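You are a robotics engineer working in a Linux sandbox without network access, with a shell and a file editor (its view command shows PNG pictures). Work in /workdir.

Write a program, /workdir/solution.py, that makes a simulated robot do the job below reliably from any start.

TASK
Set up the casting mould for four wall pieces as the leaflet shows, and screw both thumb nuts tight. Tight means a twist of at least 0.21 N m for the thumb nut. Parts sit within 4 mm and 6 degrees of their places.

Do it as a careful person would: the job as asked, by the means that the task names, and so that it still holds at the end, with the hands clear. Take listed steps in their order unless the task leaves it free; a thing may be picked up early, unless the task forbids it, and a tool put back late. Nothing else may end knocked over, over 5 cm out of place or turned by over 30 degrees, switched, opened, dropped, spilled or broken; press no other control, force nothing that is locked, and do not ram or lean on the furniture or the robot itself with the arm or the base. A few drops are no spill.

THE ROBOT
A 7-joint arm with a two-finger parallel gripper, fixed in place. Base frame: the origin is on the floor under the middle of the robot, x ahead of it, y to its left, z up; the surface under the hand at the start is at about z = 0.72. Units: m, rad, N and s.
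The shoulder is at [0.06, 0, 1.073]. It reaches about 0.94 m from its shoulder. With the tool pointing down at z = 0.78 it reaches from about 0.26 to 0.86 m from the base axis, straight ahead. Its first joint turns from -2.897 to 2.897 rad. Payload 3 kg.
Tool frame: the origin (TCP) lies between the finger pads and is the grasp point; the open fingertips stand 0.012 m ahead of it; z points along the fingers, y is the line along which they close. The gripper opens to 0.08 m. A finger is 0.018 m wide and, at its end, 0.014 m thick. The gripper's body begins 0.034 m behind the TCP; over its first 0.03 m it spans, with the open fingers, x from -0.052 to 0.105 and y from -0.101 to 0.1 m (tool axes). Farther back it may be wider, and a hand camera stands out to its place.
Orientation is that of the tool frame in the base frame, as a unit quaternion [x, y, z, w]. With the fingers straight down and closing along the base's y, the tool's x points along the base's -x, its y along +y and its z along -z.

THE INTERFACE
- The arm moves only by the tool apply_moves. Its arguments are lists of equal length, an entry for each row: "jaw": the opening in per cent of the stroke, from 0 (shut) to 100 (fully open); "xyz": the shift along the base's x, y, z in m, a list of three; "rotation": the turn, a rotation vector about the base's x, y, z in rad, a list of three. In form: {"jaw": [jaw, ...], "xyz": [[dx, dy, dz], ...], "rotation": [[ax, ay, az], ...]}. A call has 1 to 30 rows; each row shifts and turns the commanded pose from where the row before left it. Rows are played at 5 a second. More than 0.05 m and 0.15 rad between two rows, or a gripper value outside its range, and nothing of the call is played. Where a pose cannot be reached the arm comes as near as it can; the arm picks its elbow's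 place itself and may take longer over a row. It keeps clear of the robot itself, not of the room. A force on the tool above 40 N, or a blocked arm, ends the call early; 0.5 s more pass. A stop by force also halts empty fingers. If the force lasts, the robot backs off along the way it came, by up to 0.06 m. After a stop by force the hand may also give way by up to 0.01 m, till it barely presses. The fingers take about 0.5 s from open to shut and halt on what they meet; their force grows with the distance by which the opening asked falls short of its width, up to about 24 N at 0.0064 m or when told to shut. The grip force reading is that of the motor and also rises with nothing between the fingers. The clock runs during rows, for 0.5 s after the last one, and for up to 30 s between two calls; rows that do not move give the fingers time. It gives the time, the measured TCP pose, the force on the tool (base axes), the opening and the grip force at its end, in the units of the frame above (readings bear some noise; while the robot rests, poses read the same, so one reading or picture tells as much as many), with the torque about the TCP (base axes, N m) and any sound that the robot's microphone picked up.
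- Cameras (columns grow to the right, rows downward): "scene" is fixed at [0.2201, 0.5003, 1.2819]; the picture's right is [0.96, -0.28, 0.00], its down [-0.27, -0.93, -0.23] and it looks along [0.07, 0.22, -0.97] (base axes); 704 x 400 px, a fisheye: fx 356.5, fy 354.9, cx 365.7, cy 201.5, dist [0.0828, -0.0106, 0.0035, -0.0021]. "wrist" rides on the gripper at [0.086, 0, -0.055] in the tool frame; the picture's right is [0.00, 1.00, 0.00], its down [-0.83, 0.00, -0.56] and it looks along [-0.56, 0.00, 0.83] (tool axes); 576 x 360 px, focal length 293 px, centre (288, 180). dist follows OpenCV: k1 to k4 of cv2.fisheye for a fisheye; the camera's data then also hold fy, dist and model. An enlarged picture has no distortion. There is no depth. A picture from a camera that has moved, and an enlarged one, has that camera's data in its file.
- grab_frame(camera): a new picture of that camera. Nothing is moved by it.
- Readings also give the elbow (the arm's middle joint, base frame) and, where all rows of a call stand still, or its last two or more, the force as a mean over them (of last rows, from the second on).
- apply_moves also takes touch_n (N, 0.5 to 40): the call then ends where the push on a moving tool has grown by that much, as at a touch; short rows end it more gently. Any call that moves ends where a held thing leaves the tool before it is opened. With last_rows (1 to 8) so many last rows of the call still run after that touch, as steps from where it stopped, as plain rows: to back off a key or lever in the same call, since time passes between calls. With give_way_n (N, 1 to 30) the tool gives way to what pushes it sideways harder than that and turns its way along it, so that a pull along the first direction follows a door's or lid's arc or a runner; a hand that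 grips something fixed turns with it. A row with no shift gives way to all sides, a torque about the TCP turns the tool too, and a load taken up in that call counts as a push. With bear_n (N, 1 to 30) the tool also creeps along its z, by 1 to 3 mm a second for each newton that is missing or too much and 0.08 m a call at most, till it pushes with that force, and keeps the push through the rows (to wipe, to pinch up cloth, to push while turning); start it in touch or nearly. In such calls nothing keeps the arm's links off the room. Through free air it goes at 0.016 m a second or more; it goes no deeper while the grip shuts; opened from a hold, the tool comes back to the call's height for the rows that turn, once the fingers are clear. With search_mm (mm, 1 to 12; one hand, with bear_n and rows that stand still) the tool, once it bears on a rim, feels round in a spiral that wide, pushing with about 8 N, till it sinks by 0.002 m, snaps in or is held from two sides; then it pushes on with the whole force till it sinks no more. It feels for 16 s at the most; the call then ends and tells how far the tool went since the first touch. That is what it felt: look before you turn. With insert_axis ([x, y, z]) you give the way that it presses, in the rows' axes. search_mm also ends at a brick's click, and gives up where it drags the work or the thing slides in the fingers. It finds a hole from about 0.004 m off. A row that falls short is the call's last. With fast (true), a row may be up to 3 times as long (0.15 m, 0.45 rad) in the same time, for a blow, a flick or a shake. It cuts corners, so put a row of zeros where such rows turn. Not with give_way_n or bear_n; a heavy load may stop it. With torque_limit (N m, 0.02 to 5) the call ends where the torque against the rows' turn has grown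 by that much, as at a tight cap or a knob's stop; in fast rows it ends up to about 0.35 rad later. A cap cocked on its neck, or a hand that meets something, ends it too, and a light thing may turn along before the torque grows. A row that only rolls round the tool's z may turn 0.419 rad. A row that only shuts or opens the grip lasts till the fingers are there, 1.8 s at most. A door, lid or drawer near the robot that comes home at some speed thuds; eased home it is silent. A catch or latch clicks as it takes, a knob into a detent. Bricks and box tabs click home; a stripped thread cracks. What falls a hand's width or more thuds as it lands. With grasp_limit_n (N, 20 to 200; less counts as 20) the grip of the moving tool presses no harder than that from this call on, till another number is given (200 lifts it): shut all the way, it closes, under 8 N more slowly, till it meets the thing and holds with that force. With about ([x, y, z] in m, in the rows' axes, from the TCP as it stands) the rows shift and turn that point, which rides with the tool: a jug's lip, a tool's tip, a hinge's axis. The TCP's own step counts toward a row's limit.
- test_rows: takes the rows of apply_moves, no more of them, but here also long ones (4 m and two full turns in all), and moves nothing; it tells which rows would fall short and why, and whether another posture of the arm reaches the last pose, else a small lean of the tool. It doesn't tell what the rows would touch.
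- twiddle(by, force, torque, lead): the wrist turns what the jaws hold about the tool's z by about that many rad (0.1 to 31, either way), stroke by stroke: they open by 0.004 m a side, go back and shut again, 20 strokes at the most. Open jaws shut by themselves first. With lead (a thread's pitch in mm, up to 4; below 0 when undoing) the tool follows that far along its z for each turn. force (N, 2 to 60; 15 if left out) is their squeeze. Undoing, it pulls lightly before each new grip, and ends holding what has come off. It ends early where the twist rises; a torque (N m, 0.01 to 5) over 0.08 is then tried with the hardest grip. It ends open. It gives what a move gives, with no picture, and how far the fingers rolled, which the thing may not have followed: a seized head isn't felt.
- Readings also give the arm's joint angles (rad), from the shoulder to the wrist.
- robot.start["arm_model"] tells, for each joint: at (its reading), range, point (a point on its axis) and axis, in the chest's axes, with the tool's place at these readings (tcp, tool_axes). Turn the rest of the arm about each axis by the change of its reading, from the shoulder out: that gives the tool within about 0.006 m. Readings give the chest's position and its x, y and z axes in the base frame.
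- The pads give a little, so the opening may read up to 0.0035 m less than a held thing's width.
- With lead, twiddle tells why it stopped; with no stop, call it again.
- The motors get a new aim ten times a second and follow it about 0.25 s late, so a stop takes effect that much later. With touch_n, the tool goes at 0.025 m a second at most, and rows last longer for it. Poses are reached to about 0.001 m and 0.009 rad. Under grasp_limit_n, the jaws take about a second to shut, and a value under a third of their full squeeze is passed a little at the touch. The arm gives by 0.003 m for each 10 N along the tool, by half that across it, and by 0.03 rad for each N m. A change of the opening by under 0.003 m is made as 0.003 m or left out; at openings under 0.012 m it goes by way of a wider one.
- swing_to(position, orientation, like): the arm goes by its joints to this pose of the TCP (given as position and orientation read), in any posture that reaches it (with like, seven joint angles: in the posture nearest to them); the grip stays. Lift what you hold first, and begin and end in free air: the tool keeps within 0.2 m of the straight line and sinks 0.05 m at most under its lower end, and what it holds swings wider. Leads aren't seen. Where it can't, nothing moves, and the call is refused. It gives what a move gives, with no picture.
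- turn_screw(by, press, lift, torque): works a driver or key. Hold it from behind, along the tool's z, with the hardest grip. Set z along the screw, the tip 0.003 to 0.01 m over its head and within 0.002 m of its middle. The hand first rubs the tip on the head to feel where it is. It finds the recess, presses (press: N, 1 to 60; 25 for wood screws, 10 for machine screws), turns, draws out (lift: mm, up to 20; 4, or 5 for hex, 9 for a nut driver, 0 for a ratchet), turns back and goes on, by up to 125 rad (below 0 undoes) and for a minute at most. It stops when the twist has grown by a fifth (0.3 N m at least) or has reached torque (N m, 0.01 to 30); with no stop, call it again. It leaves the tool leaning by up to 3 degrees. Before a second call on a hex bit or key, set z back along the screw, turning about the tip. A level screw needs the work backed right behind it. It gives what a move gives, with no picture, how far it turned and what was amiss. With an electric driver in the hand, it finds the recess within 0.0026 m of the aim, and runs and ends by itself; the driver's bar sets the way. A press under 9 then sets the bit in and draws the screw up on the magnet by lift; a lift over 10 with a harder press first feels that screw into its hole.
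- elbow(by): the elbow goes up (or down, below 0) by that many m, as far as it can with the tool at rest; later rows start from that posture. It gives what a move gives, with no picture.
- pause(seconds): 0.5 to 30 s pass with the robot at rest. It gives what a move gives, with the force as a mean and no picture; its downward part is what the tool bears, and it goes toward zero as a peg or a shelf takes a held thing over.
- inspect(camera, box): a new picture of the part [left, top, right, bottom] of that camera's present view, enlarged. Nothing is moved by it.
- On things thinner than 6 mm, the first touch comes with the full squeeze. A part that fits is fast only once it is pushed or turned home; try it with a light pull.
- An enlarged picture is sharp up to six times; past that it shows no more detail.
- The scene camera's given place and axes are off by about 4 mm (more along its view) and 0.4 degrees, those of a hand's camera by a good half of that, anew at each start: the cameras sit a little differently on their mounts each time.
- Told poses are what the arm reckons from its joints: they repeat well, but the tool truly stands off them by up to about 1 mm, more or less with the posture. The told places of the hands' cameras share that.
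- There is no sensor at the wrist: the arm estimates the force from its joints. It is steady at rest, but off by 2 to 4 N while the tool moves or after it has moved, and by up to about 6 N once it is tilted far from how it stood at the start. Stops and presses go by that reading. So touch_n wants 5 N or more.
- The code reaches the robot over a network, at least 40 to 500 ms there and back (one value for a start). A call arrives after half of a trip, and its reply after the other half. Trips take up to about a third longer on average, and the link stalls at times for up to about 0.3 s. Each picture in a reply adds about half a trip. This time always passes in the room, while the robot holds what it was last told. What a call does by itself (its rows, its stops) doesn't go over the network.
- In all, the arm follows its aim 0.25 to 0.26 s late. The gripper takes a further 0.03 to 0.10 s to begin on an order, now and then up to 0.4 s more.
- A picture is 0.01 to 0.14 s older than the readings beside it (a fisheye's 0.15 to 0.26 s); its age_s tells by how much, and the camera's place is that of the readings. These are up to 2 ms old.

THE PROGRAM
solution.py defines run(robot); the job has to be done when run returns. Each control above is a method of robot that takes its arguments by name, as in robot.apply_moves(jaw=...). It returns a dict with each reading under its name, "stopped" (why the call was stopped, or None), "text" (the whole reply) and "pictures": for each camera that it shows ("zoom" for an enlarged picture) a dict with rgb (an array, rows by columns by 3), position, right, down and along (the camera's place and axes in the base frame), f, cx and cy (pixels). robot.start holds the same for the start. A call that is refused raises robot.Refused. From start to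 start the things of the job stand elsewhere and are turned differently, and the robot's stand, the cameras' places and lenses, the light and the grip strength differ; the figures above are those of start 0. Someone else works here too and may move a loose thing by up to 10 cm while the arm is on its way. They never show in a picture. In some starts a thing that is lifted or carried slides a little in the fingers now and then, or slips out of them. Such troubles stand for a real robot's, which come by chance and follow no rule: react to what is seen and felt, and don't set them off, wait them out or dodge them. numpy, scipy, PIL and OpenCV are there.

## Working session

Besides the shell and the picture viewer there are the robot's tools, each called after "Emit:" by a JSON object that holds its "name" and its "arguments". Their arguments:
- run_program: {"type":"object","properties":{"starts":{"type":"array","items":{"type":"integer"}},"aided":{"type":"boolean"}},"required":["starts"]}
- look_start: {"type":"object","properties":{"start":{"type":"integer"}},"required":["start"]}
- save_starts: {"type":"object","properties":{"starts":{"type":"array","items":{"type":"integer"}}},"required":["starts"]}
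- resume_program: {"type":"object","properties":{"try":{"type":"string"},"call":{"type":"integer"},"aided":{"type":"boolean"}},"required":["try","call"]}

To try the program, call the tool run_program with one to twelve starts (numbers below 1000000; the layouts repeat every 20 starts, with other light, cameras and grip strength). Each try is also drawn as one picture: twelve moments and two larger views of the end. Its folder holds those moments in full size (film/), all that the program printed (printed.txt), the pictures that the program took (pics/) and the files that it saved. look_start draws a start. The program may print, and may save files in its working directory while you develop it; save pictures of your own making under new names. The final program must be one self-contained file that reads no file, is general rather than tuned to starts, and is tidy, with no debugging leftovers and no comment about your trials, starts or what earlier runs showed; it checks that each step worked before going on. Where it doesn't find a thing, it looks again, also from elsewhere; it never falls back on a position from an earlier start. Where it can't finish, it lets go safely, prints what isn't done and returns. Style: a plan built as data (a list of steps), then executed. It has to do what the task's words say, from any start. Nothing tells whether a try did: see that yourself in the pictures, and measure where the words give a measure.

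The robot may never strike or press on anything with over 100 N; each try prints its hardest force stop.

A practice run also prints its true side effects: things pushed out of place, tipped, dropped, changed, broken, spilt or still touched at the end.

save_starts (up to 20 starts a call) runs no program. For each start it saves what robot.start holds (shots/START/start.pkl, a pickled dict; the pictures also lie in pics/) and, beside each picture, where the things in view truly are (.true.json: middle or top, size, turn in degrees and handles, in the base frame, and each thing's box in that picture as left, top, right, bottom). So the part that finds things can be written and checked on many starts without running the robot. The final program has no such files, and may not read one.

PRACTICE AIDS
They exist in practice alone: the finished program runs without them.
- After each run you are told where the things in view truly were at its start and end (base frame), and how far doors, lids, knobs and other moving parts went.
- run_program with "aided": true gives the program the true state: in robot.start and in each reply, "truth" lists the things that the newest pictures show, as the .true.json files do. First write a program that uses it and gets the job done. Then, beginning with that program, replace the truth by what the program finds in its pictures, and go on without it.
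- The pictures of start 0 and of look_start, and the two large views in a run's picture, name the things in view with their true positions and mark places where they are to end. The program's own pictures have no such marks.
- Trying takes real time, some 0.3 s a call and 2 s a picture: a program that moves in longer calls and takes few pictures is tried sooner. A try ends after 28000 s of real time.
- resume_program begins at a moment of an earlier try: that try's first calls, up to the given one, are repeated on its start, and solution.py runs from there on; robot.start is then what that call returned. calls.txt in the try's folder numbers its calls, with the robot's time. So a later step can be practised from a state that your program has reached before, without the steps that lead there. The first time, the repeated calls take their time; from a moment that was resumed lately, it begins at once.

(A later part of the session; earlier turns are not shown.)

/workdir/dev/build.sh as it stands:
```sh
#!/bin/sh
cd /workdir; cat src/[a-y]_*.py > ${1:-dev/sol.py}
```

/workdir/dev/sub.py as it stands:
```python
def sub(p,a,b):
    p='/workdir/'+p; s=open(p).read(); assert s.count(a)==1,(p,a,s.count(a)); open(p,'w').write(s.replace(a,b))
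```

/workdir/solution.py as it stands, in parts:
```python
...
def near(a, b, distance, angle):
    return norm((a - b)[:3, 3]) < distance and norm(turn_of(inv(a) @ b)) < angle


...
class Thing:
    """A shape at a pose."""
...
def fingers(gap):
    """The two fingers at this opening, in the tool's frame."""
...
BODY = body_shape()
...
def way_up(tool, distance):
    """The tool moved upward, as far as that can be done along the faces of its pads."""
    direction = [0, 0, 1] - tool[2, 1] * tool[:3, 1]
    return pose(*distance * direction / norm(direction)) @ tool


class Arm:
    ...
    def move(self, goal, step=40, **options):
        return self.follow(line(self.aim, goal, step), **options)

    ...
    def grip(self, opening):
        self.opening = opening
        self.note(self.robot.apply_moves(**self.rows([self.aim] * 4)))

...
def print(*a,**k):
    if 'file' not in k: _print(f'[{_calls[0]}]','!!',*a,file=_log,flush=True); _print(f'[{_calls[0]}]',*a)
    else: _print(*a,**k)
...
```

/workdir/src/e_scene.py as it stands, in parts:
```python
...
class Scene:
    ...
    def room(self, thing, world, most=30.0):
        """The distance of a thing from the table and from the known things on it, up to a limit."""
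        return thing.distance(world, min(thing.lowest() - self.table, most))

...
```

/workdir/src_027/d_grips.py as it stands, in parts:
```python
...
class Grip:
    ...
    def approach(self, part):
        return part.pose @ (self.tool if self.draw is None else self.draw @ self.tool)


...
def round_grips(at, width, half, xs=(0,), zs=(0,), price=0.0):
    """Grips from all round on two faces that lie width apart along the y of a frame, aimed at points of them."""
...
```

```bash
cd /workdir; cut -c1-200 runs/030_start161/log.txt | grep -v "apply_moves.*gap 0.08" | head -60
```

```text
[1]     apply_moves 7  t339.0 [0.5355, 0.4636, 0.9617] F [0.5, 2.1, -0.2] gap 0.0 q1 0.749 
[1] STEP hang cage 1 in its notches
[10]   recognise cage reach 150 credit 0.00  (6.6s)
[10]   recognise cage reach 280 credit 0.00  (8.1s)
[19]   recognise cage reach 150 credit 0.96 551.2 603.9 719.6 / 84.3 158.8 0.3 (8.3s)
[28]   recognise cage reach 150 credit 1.84 551.1 603.6 720.1 / 84.3 158.8 0.5 (8.2s)
[29]     test_rows every row is in reach
[30]     test_rows every row is in reach
[30]   checked cage 29.46 from -46.8 147.0 -20.4 / 17.1 179.1 0.5 grip 11.2 -1.8 -36.1 / 94.6 132.9 -16.3 w 62 open 69 tilt 0.35 vague DETOUR -33.9 -149.8 -20.5 / 175.1 -40.3 -0.2 topples (20.4s)
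[31]     apply_moves 27  t431.1 [0.5439, 0.6119, 0.8132] F [1.4, 0.8, 1.3] gap 0.069 q1 1.089 
[32]     apply_moves 7 {'touch_n': 12} t433.1 [0.5436, 0.6116, 0.7851] F [1.7, 0.8, 2.7] gap 0.069 q1 1.086 
[34]   fit pinpoint cage 1 0.84 at 551.3 603.6 720.4 / 84.4 158.8 0.5 d -0.1 0.1 -0.3 / 0.0 -0.0 0.1
[34]   fit pinpoint cage 1 0.84 at 551.3 603.6 720.4 / 84.3 158.8 0.3 d -0.0 -0.1 -0.0 / 0.1 0.0 -0.0
[35]     apply_moves 2  t434.5 [0.5435, 0.6118, 0.7786] F [1.1, 1.9, 2.1] gap 0.069 q1 1.086 
[35]   settle -0.1 0.0 -0.1 / 0.1 -0.3 0.0 (0.0s)
[36]     apply_moves 7 {'touch_n': 10} t436.4 [0.5441, 0.6124, 0.7616] F [0.5, -1.9, 10.4] gap 0.0686 q1 1.075 
[37]     apply_moves 3  t438.1 [0.5431, 0.6116, 0.7565] F [1.9, 0.6, 1.0] gap 0.0 q1 1.079 
[38]     apply_moves 3  t439.7 [0.5431, 0.6116, 0.7566] F [1.9, 0.7, 0.9] gap 0.0692 q1 1.079 
[38] !! hang cage 1 in its notches: the cage was missed by the fingers
[39]     apply_moves 7  t441.7 [0.5434, 0.6114, 0.7967] F [1.3, 1.2, 0.9] gap 0.0692 q1 1.084 
[40]     apply_moves 6  t443.5 [0.543, 0.612, 0.9088] F [1.0, 1.0, 0.7] gap 0.0692 q1 1.11 
[50]   recognise cage reach 150 credit 0.00  (8.6s)
[50]   recognise cage reach 280 credit 0.44 336.3 669.8 786.9 / -28.1 8.6 -34.0 (8.0s)
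[59]   recognise cage reach 150 credit 0.00  (2.0s)
[79]   fit find_leaflet leaflet 2 0.73 at 520.4 687.3 719.8 / 0.0 0.0 -53.7 d 1.5 -1.1 -0.0 / 0.0 0.0 -0.1
[79]   recognise cage reach 600 credit 0.00  (11.3s)
[88]   recognise cage reach 150 credit 0.15 558.2 587.7 734.5 / 95.2 -49.2 -30.2 (7.1s)
[88]   recognise cage reach 280 credit 0.13 567.6 596.4 714.6 / 67.9 153.2 33.2 (7.9s)
[97]   recognise cage reach 150 credit 0.00  (5.2s)
[112]     swing_to 0  t600.0 [0.1965, 0.5019, 1.0499] F [1.7, 1.1, 1.4] gap 0.08 q1 1.26 
[118]   fit find_leaflet leaflet 2 0.71 at 520.5 687.9 719.8 / 0.0 0.0 -53.8 d 1.6 -0.1 -0.0 / 0.0 0.0 -0.2
[118]   recognise cage reach 600 credit 0.14 935.0 49.1 721.4 / 117.3 49.5 29.4 (11.6s)
[127]   recognise cage reach 150 credit 1.39 565.1 593.3 724.3 / -63.3 -142.2 52.0 (7.4s)
[136]   recognise cage reach 150 credit 1.34 565.0 593.2 724.1 / -62.7 -141.7 52.8 (8.2s)
[137]     test_rows every row is in reach
[138]     test_rows every row is in reach
[138]   checked cage 0.28 from 254.4 84.2 47.4 / 0.0 -0.0 -118.5 grip 0.0 0.0 -0.5 / 0.0 -0.0 180.0 w 12 open 24 tilt 0.00 (2.4s)
[139]     apply_moves 21  t666.9 [0.7201, 0.3469, 0.8286] F [1.1, 1.8, 1.4] gap 0.0239 q1 0.555 
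[140]     apply_moves 4 {'touch_n': 12} t668.3 [0.7201, 0.3467, 0.8152] F [0.7, 1.5, 1.0] gap 0.0239 q1 0.553 
[142]   fit pinpoint cage holder 4 0.80 at 712.9 369.3 720.0 / -0.0 -0.0 106.6 d -0.0 0.0 0.2 / -0.0 -0.0 0.1
[142]   fit pinpoint cage 1 0.96 at 719.5 346.2 788.4 / -0.1 0.0 -163.4 d 0.3 -0.0 0.4 / -0.0 -0.1 -0.1
[143]     apply_moves 2  t669.8 [0.7195, 0.3462, 0.8102] F [1.1, 1.9, -0.2] gap 0.0239 q1 0.552 
[143]   settle 0.0 0.0 -0.3 / 0.1 -0.1 0.0 (0.0s)
[144]     apply_moves 7 {'touch_n': 10} t671.8 [0.7192, 0.346, 0.7873] F [1.5, 1.2, 1.3] gap 0.0239 q1 0.55 
[145]     apply_moves 3  t673.2 [0.7193, 0.3461, 0.7873] F [1.6, 1.4, 1.2] gap 0.0113 q1 0.55 
[146]     apply_moves 6  t674.9 [0.7193, 0.3463, 0.8129] F [2.0, 0.6, -0.4] gap 0.0113 q1 0.55 
[147]     apply_moves 19  t679.3 [0.4421, 0.5046, 0.8731] F [0.7, 1.4, 1.3] gap 0.0113 q1 0.874 
[148]     apply_moves 4 {'touch_n': 12} t680.7 [0.4423, 0.5047, 0.8618] F [0.5, 1.7, 1.6] gap 0.0113 q1 0.873 
[150]   fit feel cage 1 0.85 at 442.0 504.6 863.7 / 0.2 0.5 -134.8 d 0.4 0.1 0.6 / -0.1 0.2 0.0
[150]   fit feel cage 1 0.85 at 442.0 504.6 863.7 / 0.1 0.5 -134.8 d 0.4 0.1 1.6 / -0.1 1.3 0.0
[150]   fit feel cage 1 0.85 at 442.0 504.6 863.7 / 0.2 0.5 -134.8 d 0.4 0.1 0.6 / -0.1 0.2 0.0
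[150]   feel cage True grip -0.1 -0.1 -1.7 / -0.1 -0.1 180.0 (0.4s)
[150]   fit align base 8 0.89 at 480.6 466.6 740.1 / -0.0 -0.1 -45.0 d 0.1 0.2 -0.3 / -0.0 -0.1 -0.0
[151]     apply_moves 3  t683.0 [0.4423, 0.5044, 0.8543] F [1.6, 2.0, -0.3] gap 0.0113 q1 0.88 
[152]     apply_moves 2  t683.9 [0.4423, 0.5061, 0.8546] F [2.0, 1.0, 1.3] gap 0.0113 q1 0.881 
[153]     apply_moves 2  t684.9 [0.4425, 0.5045, 0.8544] F [1.2, 1.9, 1.2] gap 0.0113 q1 0.88 
[153]   settle 0.3 -0.6 -0.1 / 0.1 0.3 0.2 (0.0s)
[154]     apply_moves 18 {'touch_n': 10} t689.1 [0.4428, 0.5049, 0.8032] F [1.5, 2.3, 2.1] gap 0.0113 q1 0.881 
[154]   lower height 1.3 short -0.4 (0.0s)
[155]     apply_moves 3  t690.5 [0.4427, 0.5048, 0.8032] F [1.4, 1.7, 2.1] gap 0.0183 q1 0.881 
```

```bash
cd /workdir; for f in runs/01[5-9]*/log.txt runs/02*/log.txt; do awk -v f=$f '/INJECT/{i=NR} /!!.*slipped out/{ if (NR-i>4 || !i) print f, $0 } ' $f; done | sed 's/runs.//; s/.log.txt//' | cut -c1-110; ls -d runs/01[5-9]* runs/02* | wc -l
```

```text
017_start19 [198] !! Stopped, as the plate has slipped out. Not done: set plate 5 into its grooves; hang cage 
017_start23 [228] !! Stopped, as the cage has slipped out. Not done: hang cage 1 in its notches; hang cage 2 i
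020_start13 [320] !! screw the left thumb nut tight: the nut has slipped out
020_start18 [126] !! set plate 1 into its grooves: the plate has slipped out
020_start18 [337] !! set plate 2 into its grooves: the plate has slipped out
021_start104 [274] !! hang cage 4 in its notches: the cage has slipped out
021_start104 [303] !! hang cage 4 in its notches: the cage has slipped out
021_start107 [421] !! lay the clamp bar on the studs: the bar has slipped out
021_start107 [444] !! lay the clamp bar on the studs: the bar has slipped out
021_start107 [682] !! screw the right thumb nut tight: the nut has slipped out
021_start109 [419] !! screw the right thumb nut tight: the nut has slipped out
024_start114 [237] !! hang cage 1 in its notches: the cage has slipped out
024_start114 [393] !! screw the left thumb nut tight: the nut has slipped out
024_start117 [153] !! set plate 2 into its grooves: the plate has slipped out
024_start118 [299] !! set plate 2 into its grooves: the plate has slipped out
024_start118 [493] !! set plate 2 into its grooves: the plate has slipped out
024_start118 [516] !! set plate 2 into its grooves: the plate has slipped out
024_start121 [78] !! set the near side into its slot: the side has slipped out
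024_start121 [536] !! screw the right thumb nut tight: the nut has slipped out
025_start131 [77] !! set the far side into its slot: the side has slipped out
025_start131 [172] !! set plate 2 into its grooves: the plate has slipped out
025_start132 [317] !! hang cage 2 in its notches: the cage has slipped out
025_start133 [418] !! screw the left thumb nut tight: the nut has slipped out
025_start134 [226] !! hang cage 1 in its notches: the cage has slipped out
025_start135 [99] !! set the far side into its slot: the side has slipped out
025_start135 [308] !! set plate 5 into its grooves: the plate has slipped out
027_start149 [169] !! set the near side into its slot: the side has slipped out
027_start149 [234] !! set plate 1 into its grooves: the plate has slipped out
027_start149 [464] !! hang cage 3 in its notches: the cage has slipped out
027_start151 [82] !! set the far side into its slot: the side has slipped out
027_start152 [184] !! set plate 3 into its grooves: the plate has slipped out
027_start152 [259] !! set plate 3 into its grooves: the plate has slipped out
027_start155 [202] !! set plate 5 into its grooves: the plate has slipped out
027_start155 [307] !! hang cage 3 in its notches: the cage has slipped out
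028_start158 [180] !! set plate 5 into its grooves: the plate has slipped out
028_start158 [411] !! screw the left thumb nut tight: the nut has slipped out
028_start158 [448] !! screw the left thumb nut tight: the nut has slipped out
029_start161 [175] !! set plate 3 into its grooves: the plate has slipped out
96
```

```bash
cd /workdir; for x in "028_start158 180" "029_start161 175" "027_start151 82" "027_start155 202" "028_start158 411"; do set -- $x; echo "== $1"; grep -B5 "^\[$2\] !!" runs/$1/log.txt | cut -c1-210; done; for f in runs/01[5-9]*/log.txt runs/02*/log.txt; do n=$(grep -c "left the tool\|leaves the tool\|slipped from\|lost" $f); [ $n != 0 ] && echo -n "$(echo $f | cut -d/ -f2):$n "; done
```

```text
== 028_start158
[176]   settle -0.3 -0.1 -0.2 / -0.1 0.2 0.2 (0.0s)
[177]     apply_moves 7 {'touch_n': 10} t295.8 [-0.033, 0.5702, 0.7726] F [1.5, -1.3, 2.0] gap 0.0219 q1 1.325 
[178]     apply_moves 3  t297.2 [-0.0329, 0.5702, 0.7728] F [1.7, -1.2, 2.3] gap 0.009 q1 1.325 
[179]     apply_moves 6  t299.0 [-0.0331, 0.5705, 0.7983] F [2.2, 0.1, 0.6] gap 0.009 q1 1.295 
[180]     apply_moves 30  t302.6 [0.1577, 0.5506, 0.9101] F [1.3, 1.7, 1.8] gap 0.0 q1 1.082 heard: thud | stopped in row 16: the held thing left the tool; the commanded pose is now the measured one
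[180] !! set plate 5 into its grooves: the plate has slipped out
== 029_start161
[172]     apply_moves 2  t315.1 [0.2209, 0.5823, 0.7951] F [1.6, 1.6, 0.2] gap 0.0224 q1 1.136 
[172]   settle -0.4 0.2 -0.3 / 0.1 -0.0 -0.0 (0.0s)
[173]     apply_moves 7 {'touch_n': 10} t317.1 [0.2213, 0.5819, 0.7727] F [0.0, 1.5, 1.9] gap 0.0224 q1 1.143 
[174]     apply_moves 3  t318.5 [0.2213, 0.5819, 0.7727] F [0.0, 1.5, 2.0] gap 0.0094 q1 1.143 
[175]     apply_moves 6  t319.9 [0.221, 0.5817, 0.7975] F [1.6, 1.6, 0.8] gap 0.0 q1 1.134 stopped in row 6: the held thing left the tool; the commanded pose is now the measured one
[175] !! set plate 3 into its grooves: the plate has slipped out
== 027_start151
[78]   settle 0.0 0.3 -0.1 / 0.2 0.2 0.1 (0.0s)
[79]     apply_moves 7 {'touch_n': 10} t159.5 [0.239, 0.7133, 0.7829] F [0.9, -0.1, 1.0] gap 0.0237 q1 1.168 
[80]     apply_moves 3  t160.9 [0.2393, 0.713, 0.7828] F [1.3, -1.0, 1.4] gap 0.012 q1 1.162 
[81]     apply_moves 6  t162.8 [0.2401, 0.7131, 0.808] F [1.6, -0.2, -0.4] gap 0.012 q1 1.154 
[82]     apply_moves 30  t164.5 [0.2397, 0.7133, 0.9068] F [0.6, 0.1, -0.9] gap 0.0 q1 1.131 stopped in row 5: the held thing left the tool; the commanded pose is now the measured one
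[82] !! set the far side into its slot: the side has slipped out
== 027_start155
[199]     apply_moves 2  t340.2 [-0.0519, 0.6473, 0.7952] F [0.5, 1.7, 0.8] gap 0.0224 q1 1.262 
[199]   settle -0.1 0.3 0.1 / 0.0 -0.1 0.1 (0.0s)
[200]     apply_moves 7 {'touch_n': 10} t342.3 [-0.052, 0.6471, 0.7732] F [1.0, 1.2, -0.4] gap 0.0224 q1 1.281 
[201]     apply_moves 3  t343.8 [-0.0518, 0.6472, 0.7733] F [1.1, 1.3, -0.3] gap 0.0095 q1 1.281 
[202]     apply_moves 6  t345.3 [-0.0518, 0.6469, 0.7974] F [0.6, 1.6, -0.2] gap 0.0 q1 1.243 stopped in row 6: the held thing left the tool; the commanded pose is now the measured one
[202] !! set plate 5 into its grooves: the plate has slipped out
== 028_start158
[407]   settle -0.1 0.4 0.4 / 0.0 -0.2 -0.0 (0.0s)
[408]     apply_moves 7 {'touch_n': 10} t702.0 [0.431, 0.2495, 0.735] F [1.8, -1.9, 1.6] gap 0.0426 q1 1.124 
[409]     apply_moves 3  t703.4 [0.431, 0.2495, 0.7349] F [2.0, -1.8, 1.6] gap 0.0282 q1 1.124 
[410]     apply_moves 6  t705.2 [0.4309, 0.2497, 0.7599] F [2.3, -0.4, 0.0] gap 0.0282 q1 1.189 
[411]     apply_moves 20  t706.4 [0.4312, 0.2485, 0.8435] F [2.4, -1.1, -0.6] gap 0.0 q1 1.464 stopped in row 4: the held thing left the tool; the commanded pose is now the measured one
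[411] !! screw the left thumb nut tight: the nut has slipped out
017_start19:1 017_start23:1 020_start13:1 020_start18:2 021_start104:1 021_start106:1 021_start107:3 021_start109:1 024_start114:2 024_start117:1 024_start118:5 024_start121:2 025_start131:2 025_start132:1 025_start133:1 025_start134:1 025_start135:2 027_start149:4 027_start151:1 027_start152:2 027_start155:2 028_start158:3 029_start161:1 
```

```bash
cd /workdir; dev/build.sh solution.py; wc solution.py; awk 'length>120{print FILENAME":"FNR": "length}' src/*.py; python -m pyflakes solution.py 2>&1 | head; python - <<'E'
import ast,re
s=open('solution.py').read(); t=ast.parse(s)
names=[n.name for n in ast.walk(t) if isinstance(n,(ast.FunctionDef,ast.ClassDef))]
names+=[x.id for n in t.body if isinstance(n,ast.Assign) for tg in n.targets for x in ast.walk(tg) if isinstance(x,ast.Name)]
print([n for n in names if len(re.findall(r'\b'+n+r'\b',s))<2])
for m in ['bisect','contextlib','copy','functools','itertools','operator','fft','ndimage','replace']: print(m,len(re.findall(r'\b'+m+r'\b',s)),end='; ')
print(); print(re.findall(r'.*(?:open\(|pickle|truth|start \d|trial|debug|TODO).*',s))
E
sed -n 140,344p src/a_geometry.py
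```

```text
 1929 11717 93855 solution.py
src/d_grips.py:124: 121
src/d_grips.py:138: 121
src/d_grips.py:152: 121
src/e_scene.py:59: 122
src/e_scene.py:76: 122
src/g_job.py:79: 122
python3.13: No module named pyflakes
['run']
bisect 2; contextlib 5; copy 3; functools 6; itertools 15; operator 2; fft 5; ndimage 4; replace 2; 
[]


def base_shape():
    """Origin in the middle of its top; x along the slots."""
    edges = frame(0, 0, 125, 62, -BASE_HEIGHT, 0)
    boxes = block(0, 0, 125, 62, -BASE_HEIGHT, -12) + block(0, 0, 125, 24.8, -12, 0)
    for s in (-1, 1):
        edges += rectangle(0, s * SLOT_Y, 0, 88.2, 6.2) + rectangle(0, s * SLOT_Y, -12, 88.2, 6.2)
        edges += ring(s * STUD_X, 0, 64, 8) + ring(s * STUD_X, 0, STUD_TIP, 3.1, 12)
        edges += ring(s * 112, 48, 0.2, 3.7, 12) + ring(s * 112, -48, 0.2, 3.7, 12)
        boxes += block(0, s * 49.6, 125, 12.4, -12, 0) + block(s * 106.6, 0, 18.4, 62, -12, 0)
        boxes += block(s * STUD_X, 0, 7, 7, 0, 64) + block(s * STUD_X, 0, 3.5, 3.5, 64, STUD_TIP)
    return Shape("base", edges, boxes)


def side_shape():
    """Like every part, it has its origin in the middle of its top and is gripped along y.

    The grooves face +y.
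    """
    edges = uprights(0, 0, 88, 6, -60, 0) + rectangle(0, 0, -61, 88, 6)
    boxes = block(0, -2.5, 88, 3.5, -62, -8) + block(0, 0, 88, 6, -62, -50)
    for x in range(-72, 73, 36):
        left, right = (-88 if x == -72 else x - 11.75), (88 if x == 72 else x + 11.75)
        outline = [(left, -6), (right, -6), (right, 6), (x + 5.2, 6), (x + 5.2, 1),
                   (x - 5.2, 1), (x - 5.2, 6), (left, 6)]
        edges += loop([(u, v, 0) for u, v in outline]) + rectangle(x, 3.5, -50, 5.2, 2.5)
        edges += [((u, 6, 0), (u, 6, -50)) for u in (x - 5.2, x + 5.2)]
        boxes += [((left, -6, -8), (right, 1, 0)), ((left, 1, -50), (x - 5.2, 6, 0)),
                  ((x + 5.2, 1, -50), (right, 6, 0))]
    for x in range(-54, 55, 36):
        edges += rectangle(x, 0, -8, 6.25, 6) + uprights(x, 0, 6.25, 6, -8, 0)
        boxes += block(x, 0, 12.8, 6, -50, -8)
    teeth = [((x - 11.75, -6, 0), (x + 11.75, -6, 0)) for x in (-36, 0, 36)]
    return Shape("side", edges, boxes, plain=frame(0, 0, 88, 6, -61, 0) + teeth)


def plate_shape():
    edges = rectangle(0, 0, 0, 26.9, 3.5) + frame(0, 0, 29.4, 5, -47.5, -2.5)
    edges += rectangle(0, 0, -50, 26.9, 3.5)
    boxes = block(0, 0, 29.4, 5, -47.5, -2.5) + block(0, 0, 26.9, 3.5, -50, 0)
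    return Shape("plate", edges, boxes, 1.5, [edges[0], edges[8], ((29.4, 5, -47.5), (29.4, 5, -2.5))])


def cage_shape():
    """A bar with a lug under it, which carries the mesh."""
    edges = frame(0, 0, 42, 6, -20.5, 0) + rectangle(0, 0, -22, 42, 4.5)[1::2] + rectangle(0, 0, -27, 21, 2.5)[::2]
    edges += [((x, 0, -28), (x, 0, -57)) for x in (-16, -14, 14, 16)] + [((-19, 0, z), (19, 0, z)) for z in (-52, -54)]
    boxes = block(0, 0, 42, 6, -20.5, 0) + block(0, 0, 42, 4.5, -22, -20.5) + block(0, 0, 23, 2.5, -27, -22)
    return Shape("cage", edges, boxes + block(0, 0, 19, 0.2, -58, -27), 1.5, [edges[0], edges[4]])


def bar_shape():
    edges = frame(0, 0, 118, 11, -12, 0) + ring(STUD_X, 0, 0, 4.9, 24) + ring(-STUD_X, 0, 0, 4.9, 24)
    return Shape("bar", edges, block(0, 0, 118, 11, -12, 0), plain=edges[:1])


def nut_shape():
    """A wheel with twelve flats, two of which face along y, and a collar under it."""
    rim = np.array(ring(0, 0, 0, 16.05, 12) + ring(0, 0, -11, 16.05, 12))
    edges = list(carry(pose(rz=PI / 12), rim)) + ring(0, 0, 0, 4.3, 20)
    edges += ring(0, 0, -16, 8, 24) + ring(0, 0, -16, 4.3, 20)
    boxes = [b for a, c in ((15.5, 4.1), (11.3, 11.3), (4.1, 15.5)) for b in block(0, 0, a, c, -11, 0)]
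    return Shape("nut", edges, boxes + block(0, 0, 5.6, 5.6, -16, -11), 1.5)


def tray_shape(name, a, b, height, slots, gap, length):
    """A block with slots along y. Like every holder, it has its origin in the middle of its foot."""
    edges = frame(0, 0, a, b, 0, height) + [e for x in slots for e in rectangle(x, 0, height, gap, length)]
    boxes = block(0, 0, a, b, 0, 5) + comb(a, slots, gap, 0, b, 0, height)
    for s in (-1, 1):
        boxes += block(0, s * (b + length) / 2, a, (b - length) / 2, 0, height)
    return Shape(name, edges, boxes)


def rack_shape(notches):
    edges, boxes = rectangle(0, 0, 0, 95, 37) + rectangle(0, 0, 5, 95, 26), block(0, 0, 95, 37, 0, 5)
    for y in (-31, 31):
        teeth = comb(95, notches, 6.6, y, 5, 0, 52)
        edges += uprights(0, y, 95, 5, 5, 52)
        edges += [e for (left, *_), (right, *_) in teeth
                  for e in rectangle((left + right) / 2, y, 52, (right - left) / 2, 5)]
        boxes += teeth + block(0, y, 95, 5, 0, 46)
    return Shape("cage holder", edges, boxes)


BASE, SIDE, PLATE, CAGE, BAR, NUT = (make() for make in (
    base_shape, side_shape, plate_shape, cage_shape, bar_shape, nut_shape))
ACROSS = pose(rz=PI / 2)
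PLATE_SLOTS, CAGE_NOTCHES = (-88, -44, 0, 44, 88), (-72, -24, 24, 72)

# What stands on the table at the start: each kit is a list of shapes and their poses in it.
KITS = {
    "base": [(BASE, pose(z=BASE_HEIGHT))],
    "side": [(tray_shape("side holder", 42, 100, 15, (-24, 24), 6.6, 89.3), ACROSS),
             (SIDE, pose(0, -24, 67)), (SIDE, pose(0, 24, 67, rz=PI))],
    "plate": [(tray_shape("plate holder", 105, 38, 14.5, PLATE_SLOTS, 5.6, 30.2), pose())]
    + [(PLATE, pose(x, 0, 55) @ ACROSS) for x in PLATE_SLOTS],
    "cage": [(rack_shape(CAGE_NOTCHES), pose())] + [(CAGE, pose(x, 0, 68) @ ACROSS) for x in CAGE_NOTCHES],
    "bar": [(BAR, pose(z=12))],
    "nut": [(NUT, pose(z=16))],
    "leaflet": [(Shape("leaflet", [((-210, 0, 1), (210, 0, 1))], block(0, 1, 210, 1, 0, 1), 4), pose()),
                (Shape("leaflet", [((x, 0, 0), (x, 0, 297)) for x in (-210, 210)],
                       block(0, 25, 210, 25, 0, 297), 4), pose(rx=-0.47))],
}


class Thing:
    """A shape at a pose."""

    def __init__(self, shape, at):
        self.shape, self.pose = shape, at

    def __setattr__(self, name, value):
        super().__setattr__(name, value)
        for derived in ("back", "probes", "extent"):
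            self.__dict__.pop(derived, None)

    def back(self):
        return inv(self.pose)

    def probes(self):
        return carry(self.pose, self.shape.probes)

    def extent(self):
        return np.array([self.probes.min(0), self.probes.max(0)])

    def points(self):
        return carry(self.pose, self.shape.points)

    def lowest(self):
        return (self.shape.corners @ self.pose[2, :3]).min() + self.pose[2, 3]

    def middle(self):
        return carry(self.pose, (self.shape.corners.min(0) + self.shape.corners.max(0)) / 2)

    def hides(self, points, eye):
        """Which of the points this thing hides from the eye."""
        start = carry(self.back, points)[:, None]
        ray = carry(self.back, eye) - start + 1e-9
        a = (self.shape.boxes[:, 0] + 0.2 - start) / ray
        b = (self.shape.boxes[:, 1] - 0.2 - start) / ray
        enter, leave = np.minimum(a, b).max(-1), np.maximum(a, b).min(-1)
        return ((leave > np.maximum(enter, 0)) & (enter < 1)).any(1)

    def distances(self, points):
        """How far each point is from this thing; below zero inside it."""
        points, (low, high) = carry(self.back, points).T[:, None], self.shape.boxes.transpose(1, 2, 0)[..., None]
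        gap = np.maximum(low - points, points - high)
        return (np.sqrt((np.maximum(gap, 0) ** 2).sum(0)) + np.minimum(gap.max(0), 0)).min(0)

    def distance(self, others, most):
        """How far the nearest of some other things is, up to a limit."""
        extents = np.array([other.extent for other in others]).reshape(-1, 2, 3)
        apart = np.maximum(extents[:, 0] - self.extent[1], self.extent[0] - extents[:, 1]).max(1)
        for k in np.argsort(apart):
            if apart[k] >= most:
                break
            most = min(most, self.distances(others[k].probes).min(), others[k].distances(self.probes).min())
        return most


def kit(name, at=np.eye(4)):
    return [Thing(shape, at @ place) for shape, place in KITS[name]]


def edges_of(things):
    return (np.concatenate([t.points() for t in things]),
            np.concatenate([t.shape.tangents @ t.pose[:3, :3].T for t in things]))


def shift(things, motion):
    for thing in things:
        thing.pose = motion @ thing.pose


@functools.lru_cache(maxsize=None)
def fingers(gap):
    """The two fingers at this opening, in the tool's frame."""
    boxes = []
    for s in (-1, 1):
        for low, high, thick in ((-6, 12, 14), (-14, -6, 18.5), (-24, -14, 23), (-40, -24, 27)):
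            boxes += block(0, s * (gap + thick) / 2, 9 if low == -6 else 10.5, thick / 2, low, high)
    return Shape("fingers", [e for s in (-1, 1) for e in frame(0, s * (gap / 2 + 7), 9, 7, -6, 12)], boxes, 9)


def body_shape():
    """The gripper's body, the camera and the wrist, in the tool's frame."""
    parts = [(0, 0, 22, 103, -70, -34), (0, 0, 33, 104, -105, -70), (26.5, 0, 80, 16, -115, -44),
             (0, 0, 62, 62, -260, -105)]
    return Shape("body", [e for p in parts[:3] for e in frame(*p)], [b for p in parts for b in block(*p)], 15)


BODY = body_shape()
POINT, WRIST_RADIUS = Shape("point", [((0, 0, 0), (0, 0, 1))], block(0, 0, 0, 0, 0, 1)), 75


def visible(points, eye, things):
    seen = np.ones(len(points), bool)
    for thing in things:
        seen[seen] = ~thing.hides(points[seen], eye)
    return seen
```

```bash
cd /workdir; sed -n '124p;138p;152p' src/d_grips.py; sed -n '59p;76p' src/e_scene.py; sed -n 79p src/g_job.py
```

```text
         top_grips(12, (-5, -1), (0, -36, 36, -72, 72), (0, 0.2, -0.2, 0.35, -0.35, -0.55), leans=(0.11, 0.2), foot=-57),
         + [g for x in (-33.5, 33.5) for g in round_grips(pose(x, 0, -11) @ EDGEWAYS, 22, (8.5, 5), both_ways(4, 8, 13))]
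         + [g for k in range(6) for g in round_grips(pose(z=-5.5, rz=k * PI / 6), 31, (4.1, 5.5), zs=both_ways(4, 9.5))],
        return self.room(Thing(BODY, tool), world, wrist), self.room(Thing(fingers(round(opening)), tool), world, most[1])
        lean = (arm[0] * tool[1, 2] - arm[1] * tool[0, 2]) / spread        # to the side: it adds to the last joint's turn
        if self.arm.move(way_up(self.arm.aim, -22), 4, touch_n=10) and not near(self.arm.pose, grip.approach(part), 2, 1):
```

```bash
cd /workdir; cat > dev/e.py <<'E'
from sub import sub
sub('src/d_grips.py','''(0, 0.2, -0.2, 0.35, -0.35, -0.55), leans=(0.11, 0.2), foot=-57),''','''(0, 0.2, -0.2, 0.35, -0.35, -0.55),
                   leans=(0.11, 0.2), foot=-57),''')
sub('src/d_grips.py','''[g for x in (-33.5, 33.5) for g in round_grips(''','''[g for x in (-33.5, 33.5)
            for g in round_grips(''')
sub('src/d_grips.py','''[g for k in range(6) for g in round_grips(''','''[g for k in range(6)
            for g in round_grips(''')
sub('src/e_scene.py','''        return self.room(Thing(BODY, tool), world, wrist), self.room(Thing(fingers(round(opening)), tool), world, most[1])
''','''        return (self.room(Thing(BODY, tool), world, wrist),
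                self.room(Thing(fingers(round(opening)), tool), world, most[1]))
''')
sub('src/e_scene.py','''/ spread        # to the side: it adds to the last joint's turn''','''/ spread    # sideways; it adds to the last joint's turn''')
sub('src/g_job.py','''        if self.arm.move(way_up(self.arm.aim, -22), 4, touch_n=10) and not near(self.arm.pose, grip.approach(part), 2, 1):
''','''        touched = self.arm.move(way_up(self.arm.aim, -22), 4, touch_n=10)
        if touched and not near(self.arm.pose, grip.approach(part), 2, 1):
''')
E
python dev/e.py; dev/build.sh solution.py; awk 'length>120{print FILENAME":"FNR": "length}' solution.py; python -c "import solution; print(len(solution.PLAN))"; grep -c "_log\|INJECT" solution.py; sed -n 1,168p src/b_vision.py
```

```text
18
0


# ---------------------------------------------------------------- vision

class Picture:
    """A picture of the wrist camera. The lens thing's pose is the error of the camera's mount."""

    def __init__(self, data, gap, lens):
        self.rgb = data["rgb"].astype(np.float32)
        self.size = np.array(self.rgb.shape[1::-1])
        self.f, self.centre = data["f"], np.array([data["cx"], data["cy"]]) - 0.5
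        axes = np.column_stack([data[key] for key in ("right", "down", "along")])
        self.told = pose(*np.multiply(data["position"], 1000), *Rotation.from_matrix(axes).as_rotvec())
        self.tool = self.told @ inv(MOUNT)
        self.fingers = Thing(fingers(round(gap)), self.tool)
        self.lens = lens

    @property
    def camera(self):
        return self.told @ self.lens.pose

    def project(self, points):
        q = carry(inv(self.camera), points)
        return self.centre + self.f * q[..., :2] / np.maximum(q[..., 2:], 1)

    def scale(self, points):
        """Pixels to the mm at these points."""
        return self.f / np.maximum(carry(inv(self.camera), points)[..., 2], 1)

    def shows(self, points, world, margin=5):
        uv = self.project(points)
        seen = ((uv > margin) & (uv < self.size - margin)).all(1)
        seen[seen] = visible(points[seen], self.camera[:3, 3], [self.fingers, *world])
        return seen

    def rays(self, uv):
        """The directions in which these pixels look."""
        flat = (uv - self.centre) / self.f
        return np.concatenate([flat, np.ones_like(flat[..., :1])], -1) @ self.camera[:3, :3].T

    def field(self, blur):
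        """The edge field of the blurred picture, as two planes."""
        field = edge_field(cv2.GaussianBlur(self.rgb, (0, 0), blur), 5.0 / max(blur, 1) ** 0.7)
        return np.dstack([field.real, field.imag]).astype(np.float32)

    def agreement(self, field, points, tangents):
        """How well the field bears out rows of edge points: 1 at the best."""
        uv = self.project(points)
        along = (self.project(points + tangents) - uv) @ np.array([1, 1j], np.complex64)
        across = -along ** 2 / (np.abs(along) ** 2 + 1e-9)
        found = np.concatenate([lookup(field, uv[k:k + 30000]) for k in range(0, len(uv), 30000)])
        return found[..., 0] * across.real + found[..., 1] * across.imag

    def normals(self, points, tangents):
        along = self.project(points + 0.1 * tangents) - self.project(points)
        return along[:, ::-1] * [1, -1] / (norm(along)[:, None] + 1e-9)

    def unmasked(self, things=()):
        """1 where the fingers and these things leave the view free."""
        mask = np.ones(self.rgb.shape[:2], np.uint8)
        for thing in (self.fingers, *things):
            for box in thing.shape.corners.reshape(-1, 8, 3):
                points = carry(thing.pose, np.linspace(box[:, None], box, 16).reshape(-1, 3))
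                ahead = points[self.scale(points) < self.f / 10]
                if len(ahead):
                    cv2.fillConvexPoly(mask, cv2.convexHull(self.project(ahead).astype(np.int32)), 0)
        return cv2.erode(mask, np.ones((9, 9), np.uint8))


def lookup(image, uv):
    """The image's values at an array of pixel positions; zero outside."""
    flat = uv.reshape(len(uv), -1, 2).astype(np.float32)
    return cv2.remap(image, flat, None, cv2.INTER_LINEAR).reshape(uv.shape[:-1] + image.shape[2:])


def slopes(image):
    return (cv2.Sobel(image, cv2.CV_32F, 1, 0) + 1j * cv2.Sobel(image, cv2.CV_32F, 0, 1)) / 8


def edge_field(image, faint):
    """exp(2i x the direction across the edge) wherever the image has an edge that is not faint."""
    square = (slopes(image) ** 2).sum(-1)
    return square / (np.abs(square) + faint ** 2)


def plan_views(pictures, height, corner, cells, cell):
    """Each picture laid onto a level plane, with a mask of the cells that it covers."""
    grid = np.array([[cell, 0, corner[0]], [0, cell, corner[1]], [0, 0, height], [0, 0, 1]])
    for picture in pictures:
        lens = np.array([[picture.f, 0, picture.centre[0]], [0, picture.f, picture.centre[1]], [0, 0, 1]])
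        warp = dict(M=lens @ inv(picture.camera)[:3] @ grid, dsize=tuple(cells),
                    flags=cv2.INTER_LINEAR | cv2.WARP_INVERSE_MAP)
        blur = 0.6 * cell * picture.f / (picture.camera[2, 3] - height)
        yield (cv2.warpPerspective(cv2.GaussianBlur(picture.rgb, (0, 0), blur), **warp),
               cv2.erode(cv2.warpPerspective(picture.unmasked(), **warp), np.ones((5, 5), np.uint8)))


def plan_edges(pictures, *plane):
    """The mean edge field of the pictures on a level plane."""
    total, count = 0, 0
    for image, covered in plan_views(pictures, *plane):
        total, count = total + covered * edge_field(image, 5.0), count + covered
    return (total / np.maximum(count, 1)).astype(np.complex64)


def busy_spots(pictures, height, centre, reach, cell=3.0):
    """Points at this height through which no picture sees a plain surface."""
    corner, cells = centre[:2] - reach, [int(2 * reach / cell)] * 2
    busy, count = True, 0
    for image, covered in plan_views(pictures, height, corner, cells, cell):
        sharp = covered * (np.abs(edge_field(image, 14.0)) > 0.5)
        busy, count = busy & (cv2.dilate(sharp, np.ones((5, 5), np.uint8)) >= covered), count + covered
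    solid = cv2.erode((busy & (count >= 2)).astype(np.uint8), np.ones((3, 3), np.uint8))
    rows, columns = np.nonzero(solid[::2, ::2])
    return np.column_stack([corner[0] + 2 * cell * columns, corner[1] + 2 * cell * rows, rows * 0 + height])


def search(things, pictures, table, centre, reach, yaws, cell, count=4):
    """Looks for a group of things, modelled about the origin, standing within reach of the centre.

    Returns the likeliest (score, pose) pairs.
    """
    points, tangents = edges_of(things)
    keep = np.abs(tangents[:, 2]) < 0.3
    for x, y in itertools.product((-2e4, 2e4), repeat=2):
        keep &= visible(points, [x, y, 1e5], things)
    spots, turns = points[keep, :2] @ [1, 1j], (tangents[keep, :2] @ [1j, -1]) ** 2
    heights = points[keep, 2]
    layer = np.round((heights.max() - heights) / 7)
    layers = [layer == k for k in np.unique(layer) if np.mean(layer == k) > 0.1]
    half = np.broadcast_to(reach, 2) + np.abs(spots).max()
    cells = [fft.next_fast_len(int(2 * h / cell) + 2) for h in half]
    corner = np.asarray(centre[:2]) - half
    spectra = [fft.fft2(plan_edges(pictures, table + np.median(heights[k]), corner, cells, cell))
               for k in layers]
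    best, best_yaw = np.full(cells[::-1], -1.0, np.float32), np.zeros(cells[::-1])
    for yaw in yaws:
        product = 0
        for k, spectrum in zip(layers, spectra):
            at = np.round(spots[k] * np.exp(1j * yaw) / cell)
            template = np.zeros(cells[::-1], np.complex64)
            np.add.at(template, (at.imag.astype(int), at.real.astype(int)), turns[k] * np.exp(2j * yaw))
            product = product + spectrum * np.conj(fft.fft2(template))
        score = fft.ifft2(product).real / np.sum(layers)
        best_yaw[score > best] = yaw
        best = np.maximum(best, score)
    x, y = np.meshgrid(corner[0] + cell * np.arange(cells[0]), corner[1] + cell * np.arange(cells[1]))
    best[(np.abs(np.dstack([x, y]) - centre[:2]) > reach).any(-1)] = -1
    found = []
    for _ in range(count):
        peak = np.unravel_index(best.argmax(), best.shape)
        found.append((best[peak], pose(x[peak], y[peak], table, rz=best_yaw[peak])))
        best[np.hypot(x - x[peak], y - y[peak]) < 25] = -1
    return found


def scan(things, pictures, world, pivot=np.eye(4), **spans):
    """Moves a group of things to the best pose of a grid round a pivot, given in its first member's frame.

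    Each span is (reach, step) for a shift along, or a turn about, one of the pivot's axes.
    """
    steps = [spans.get(axis, (0, 1)) for axis in ("x", "y", "z", "rx", "ry", "rz")]
    axes = [np.arange(-round(reach / step), round(reach / step) + 1) * step for reach, step in steps]
    grid = np.array(list(itertools.product(*axes)))
    turns = Rotation.from_rotvec(-grid[:, 3:]).as_matrix()
    anchor = things[0].pose @ pivot
    points, tangents = edges_of(things)
    coarseness = max(step for reach, step in steps[:3] if reach)
```

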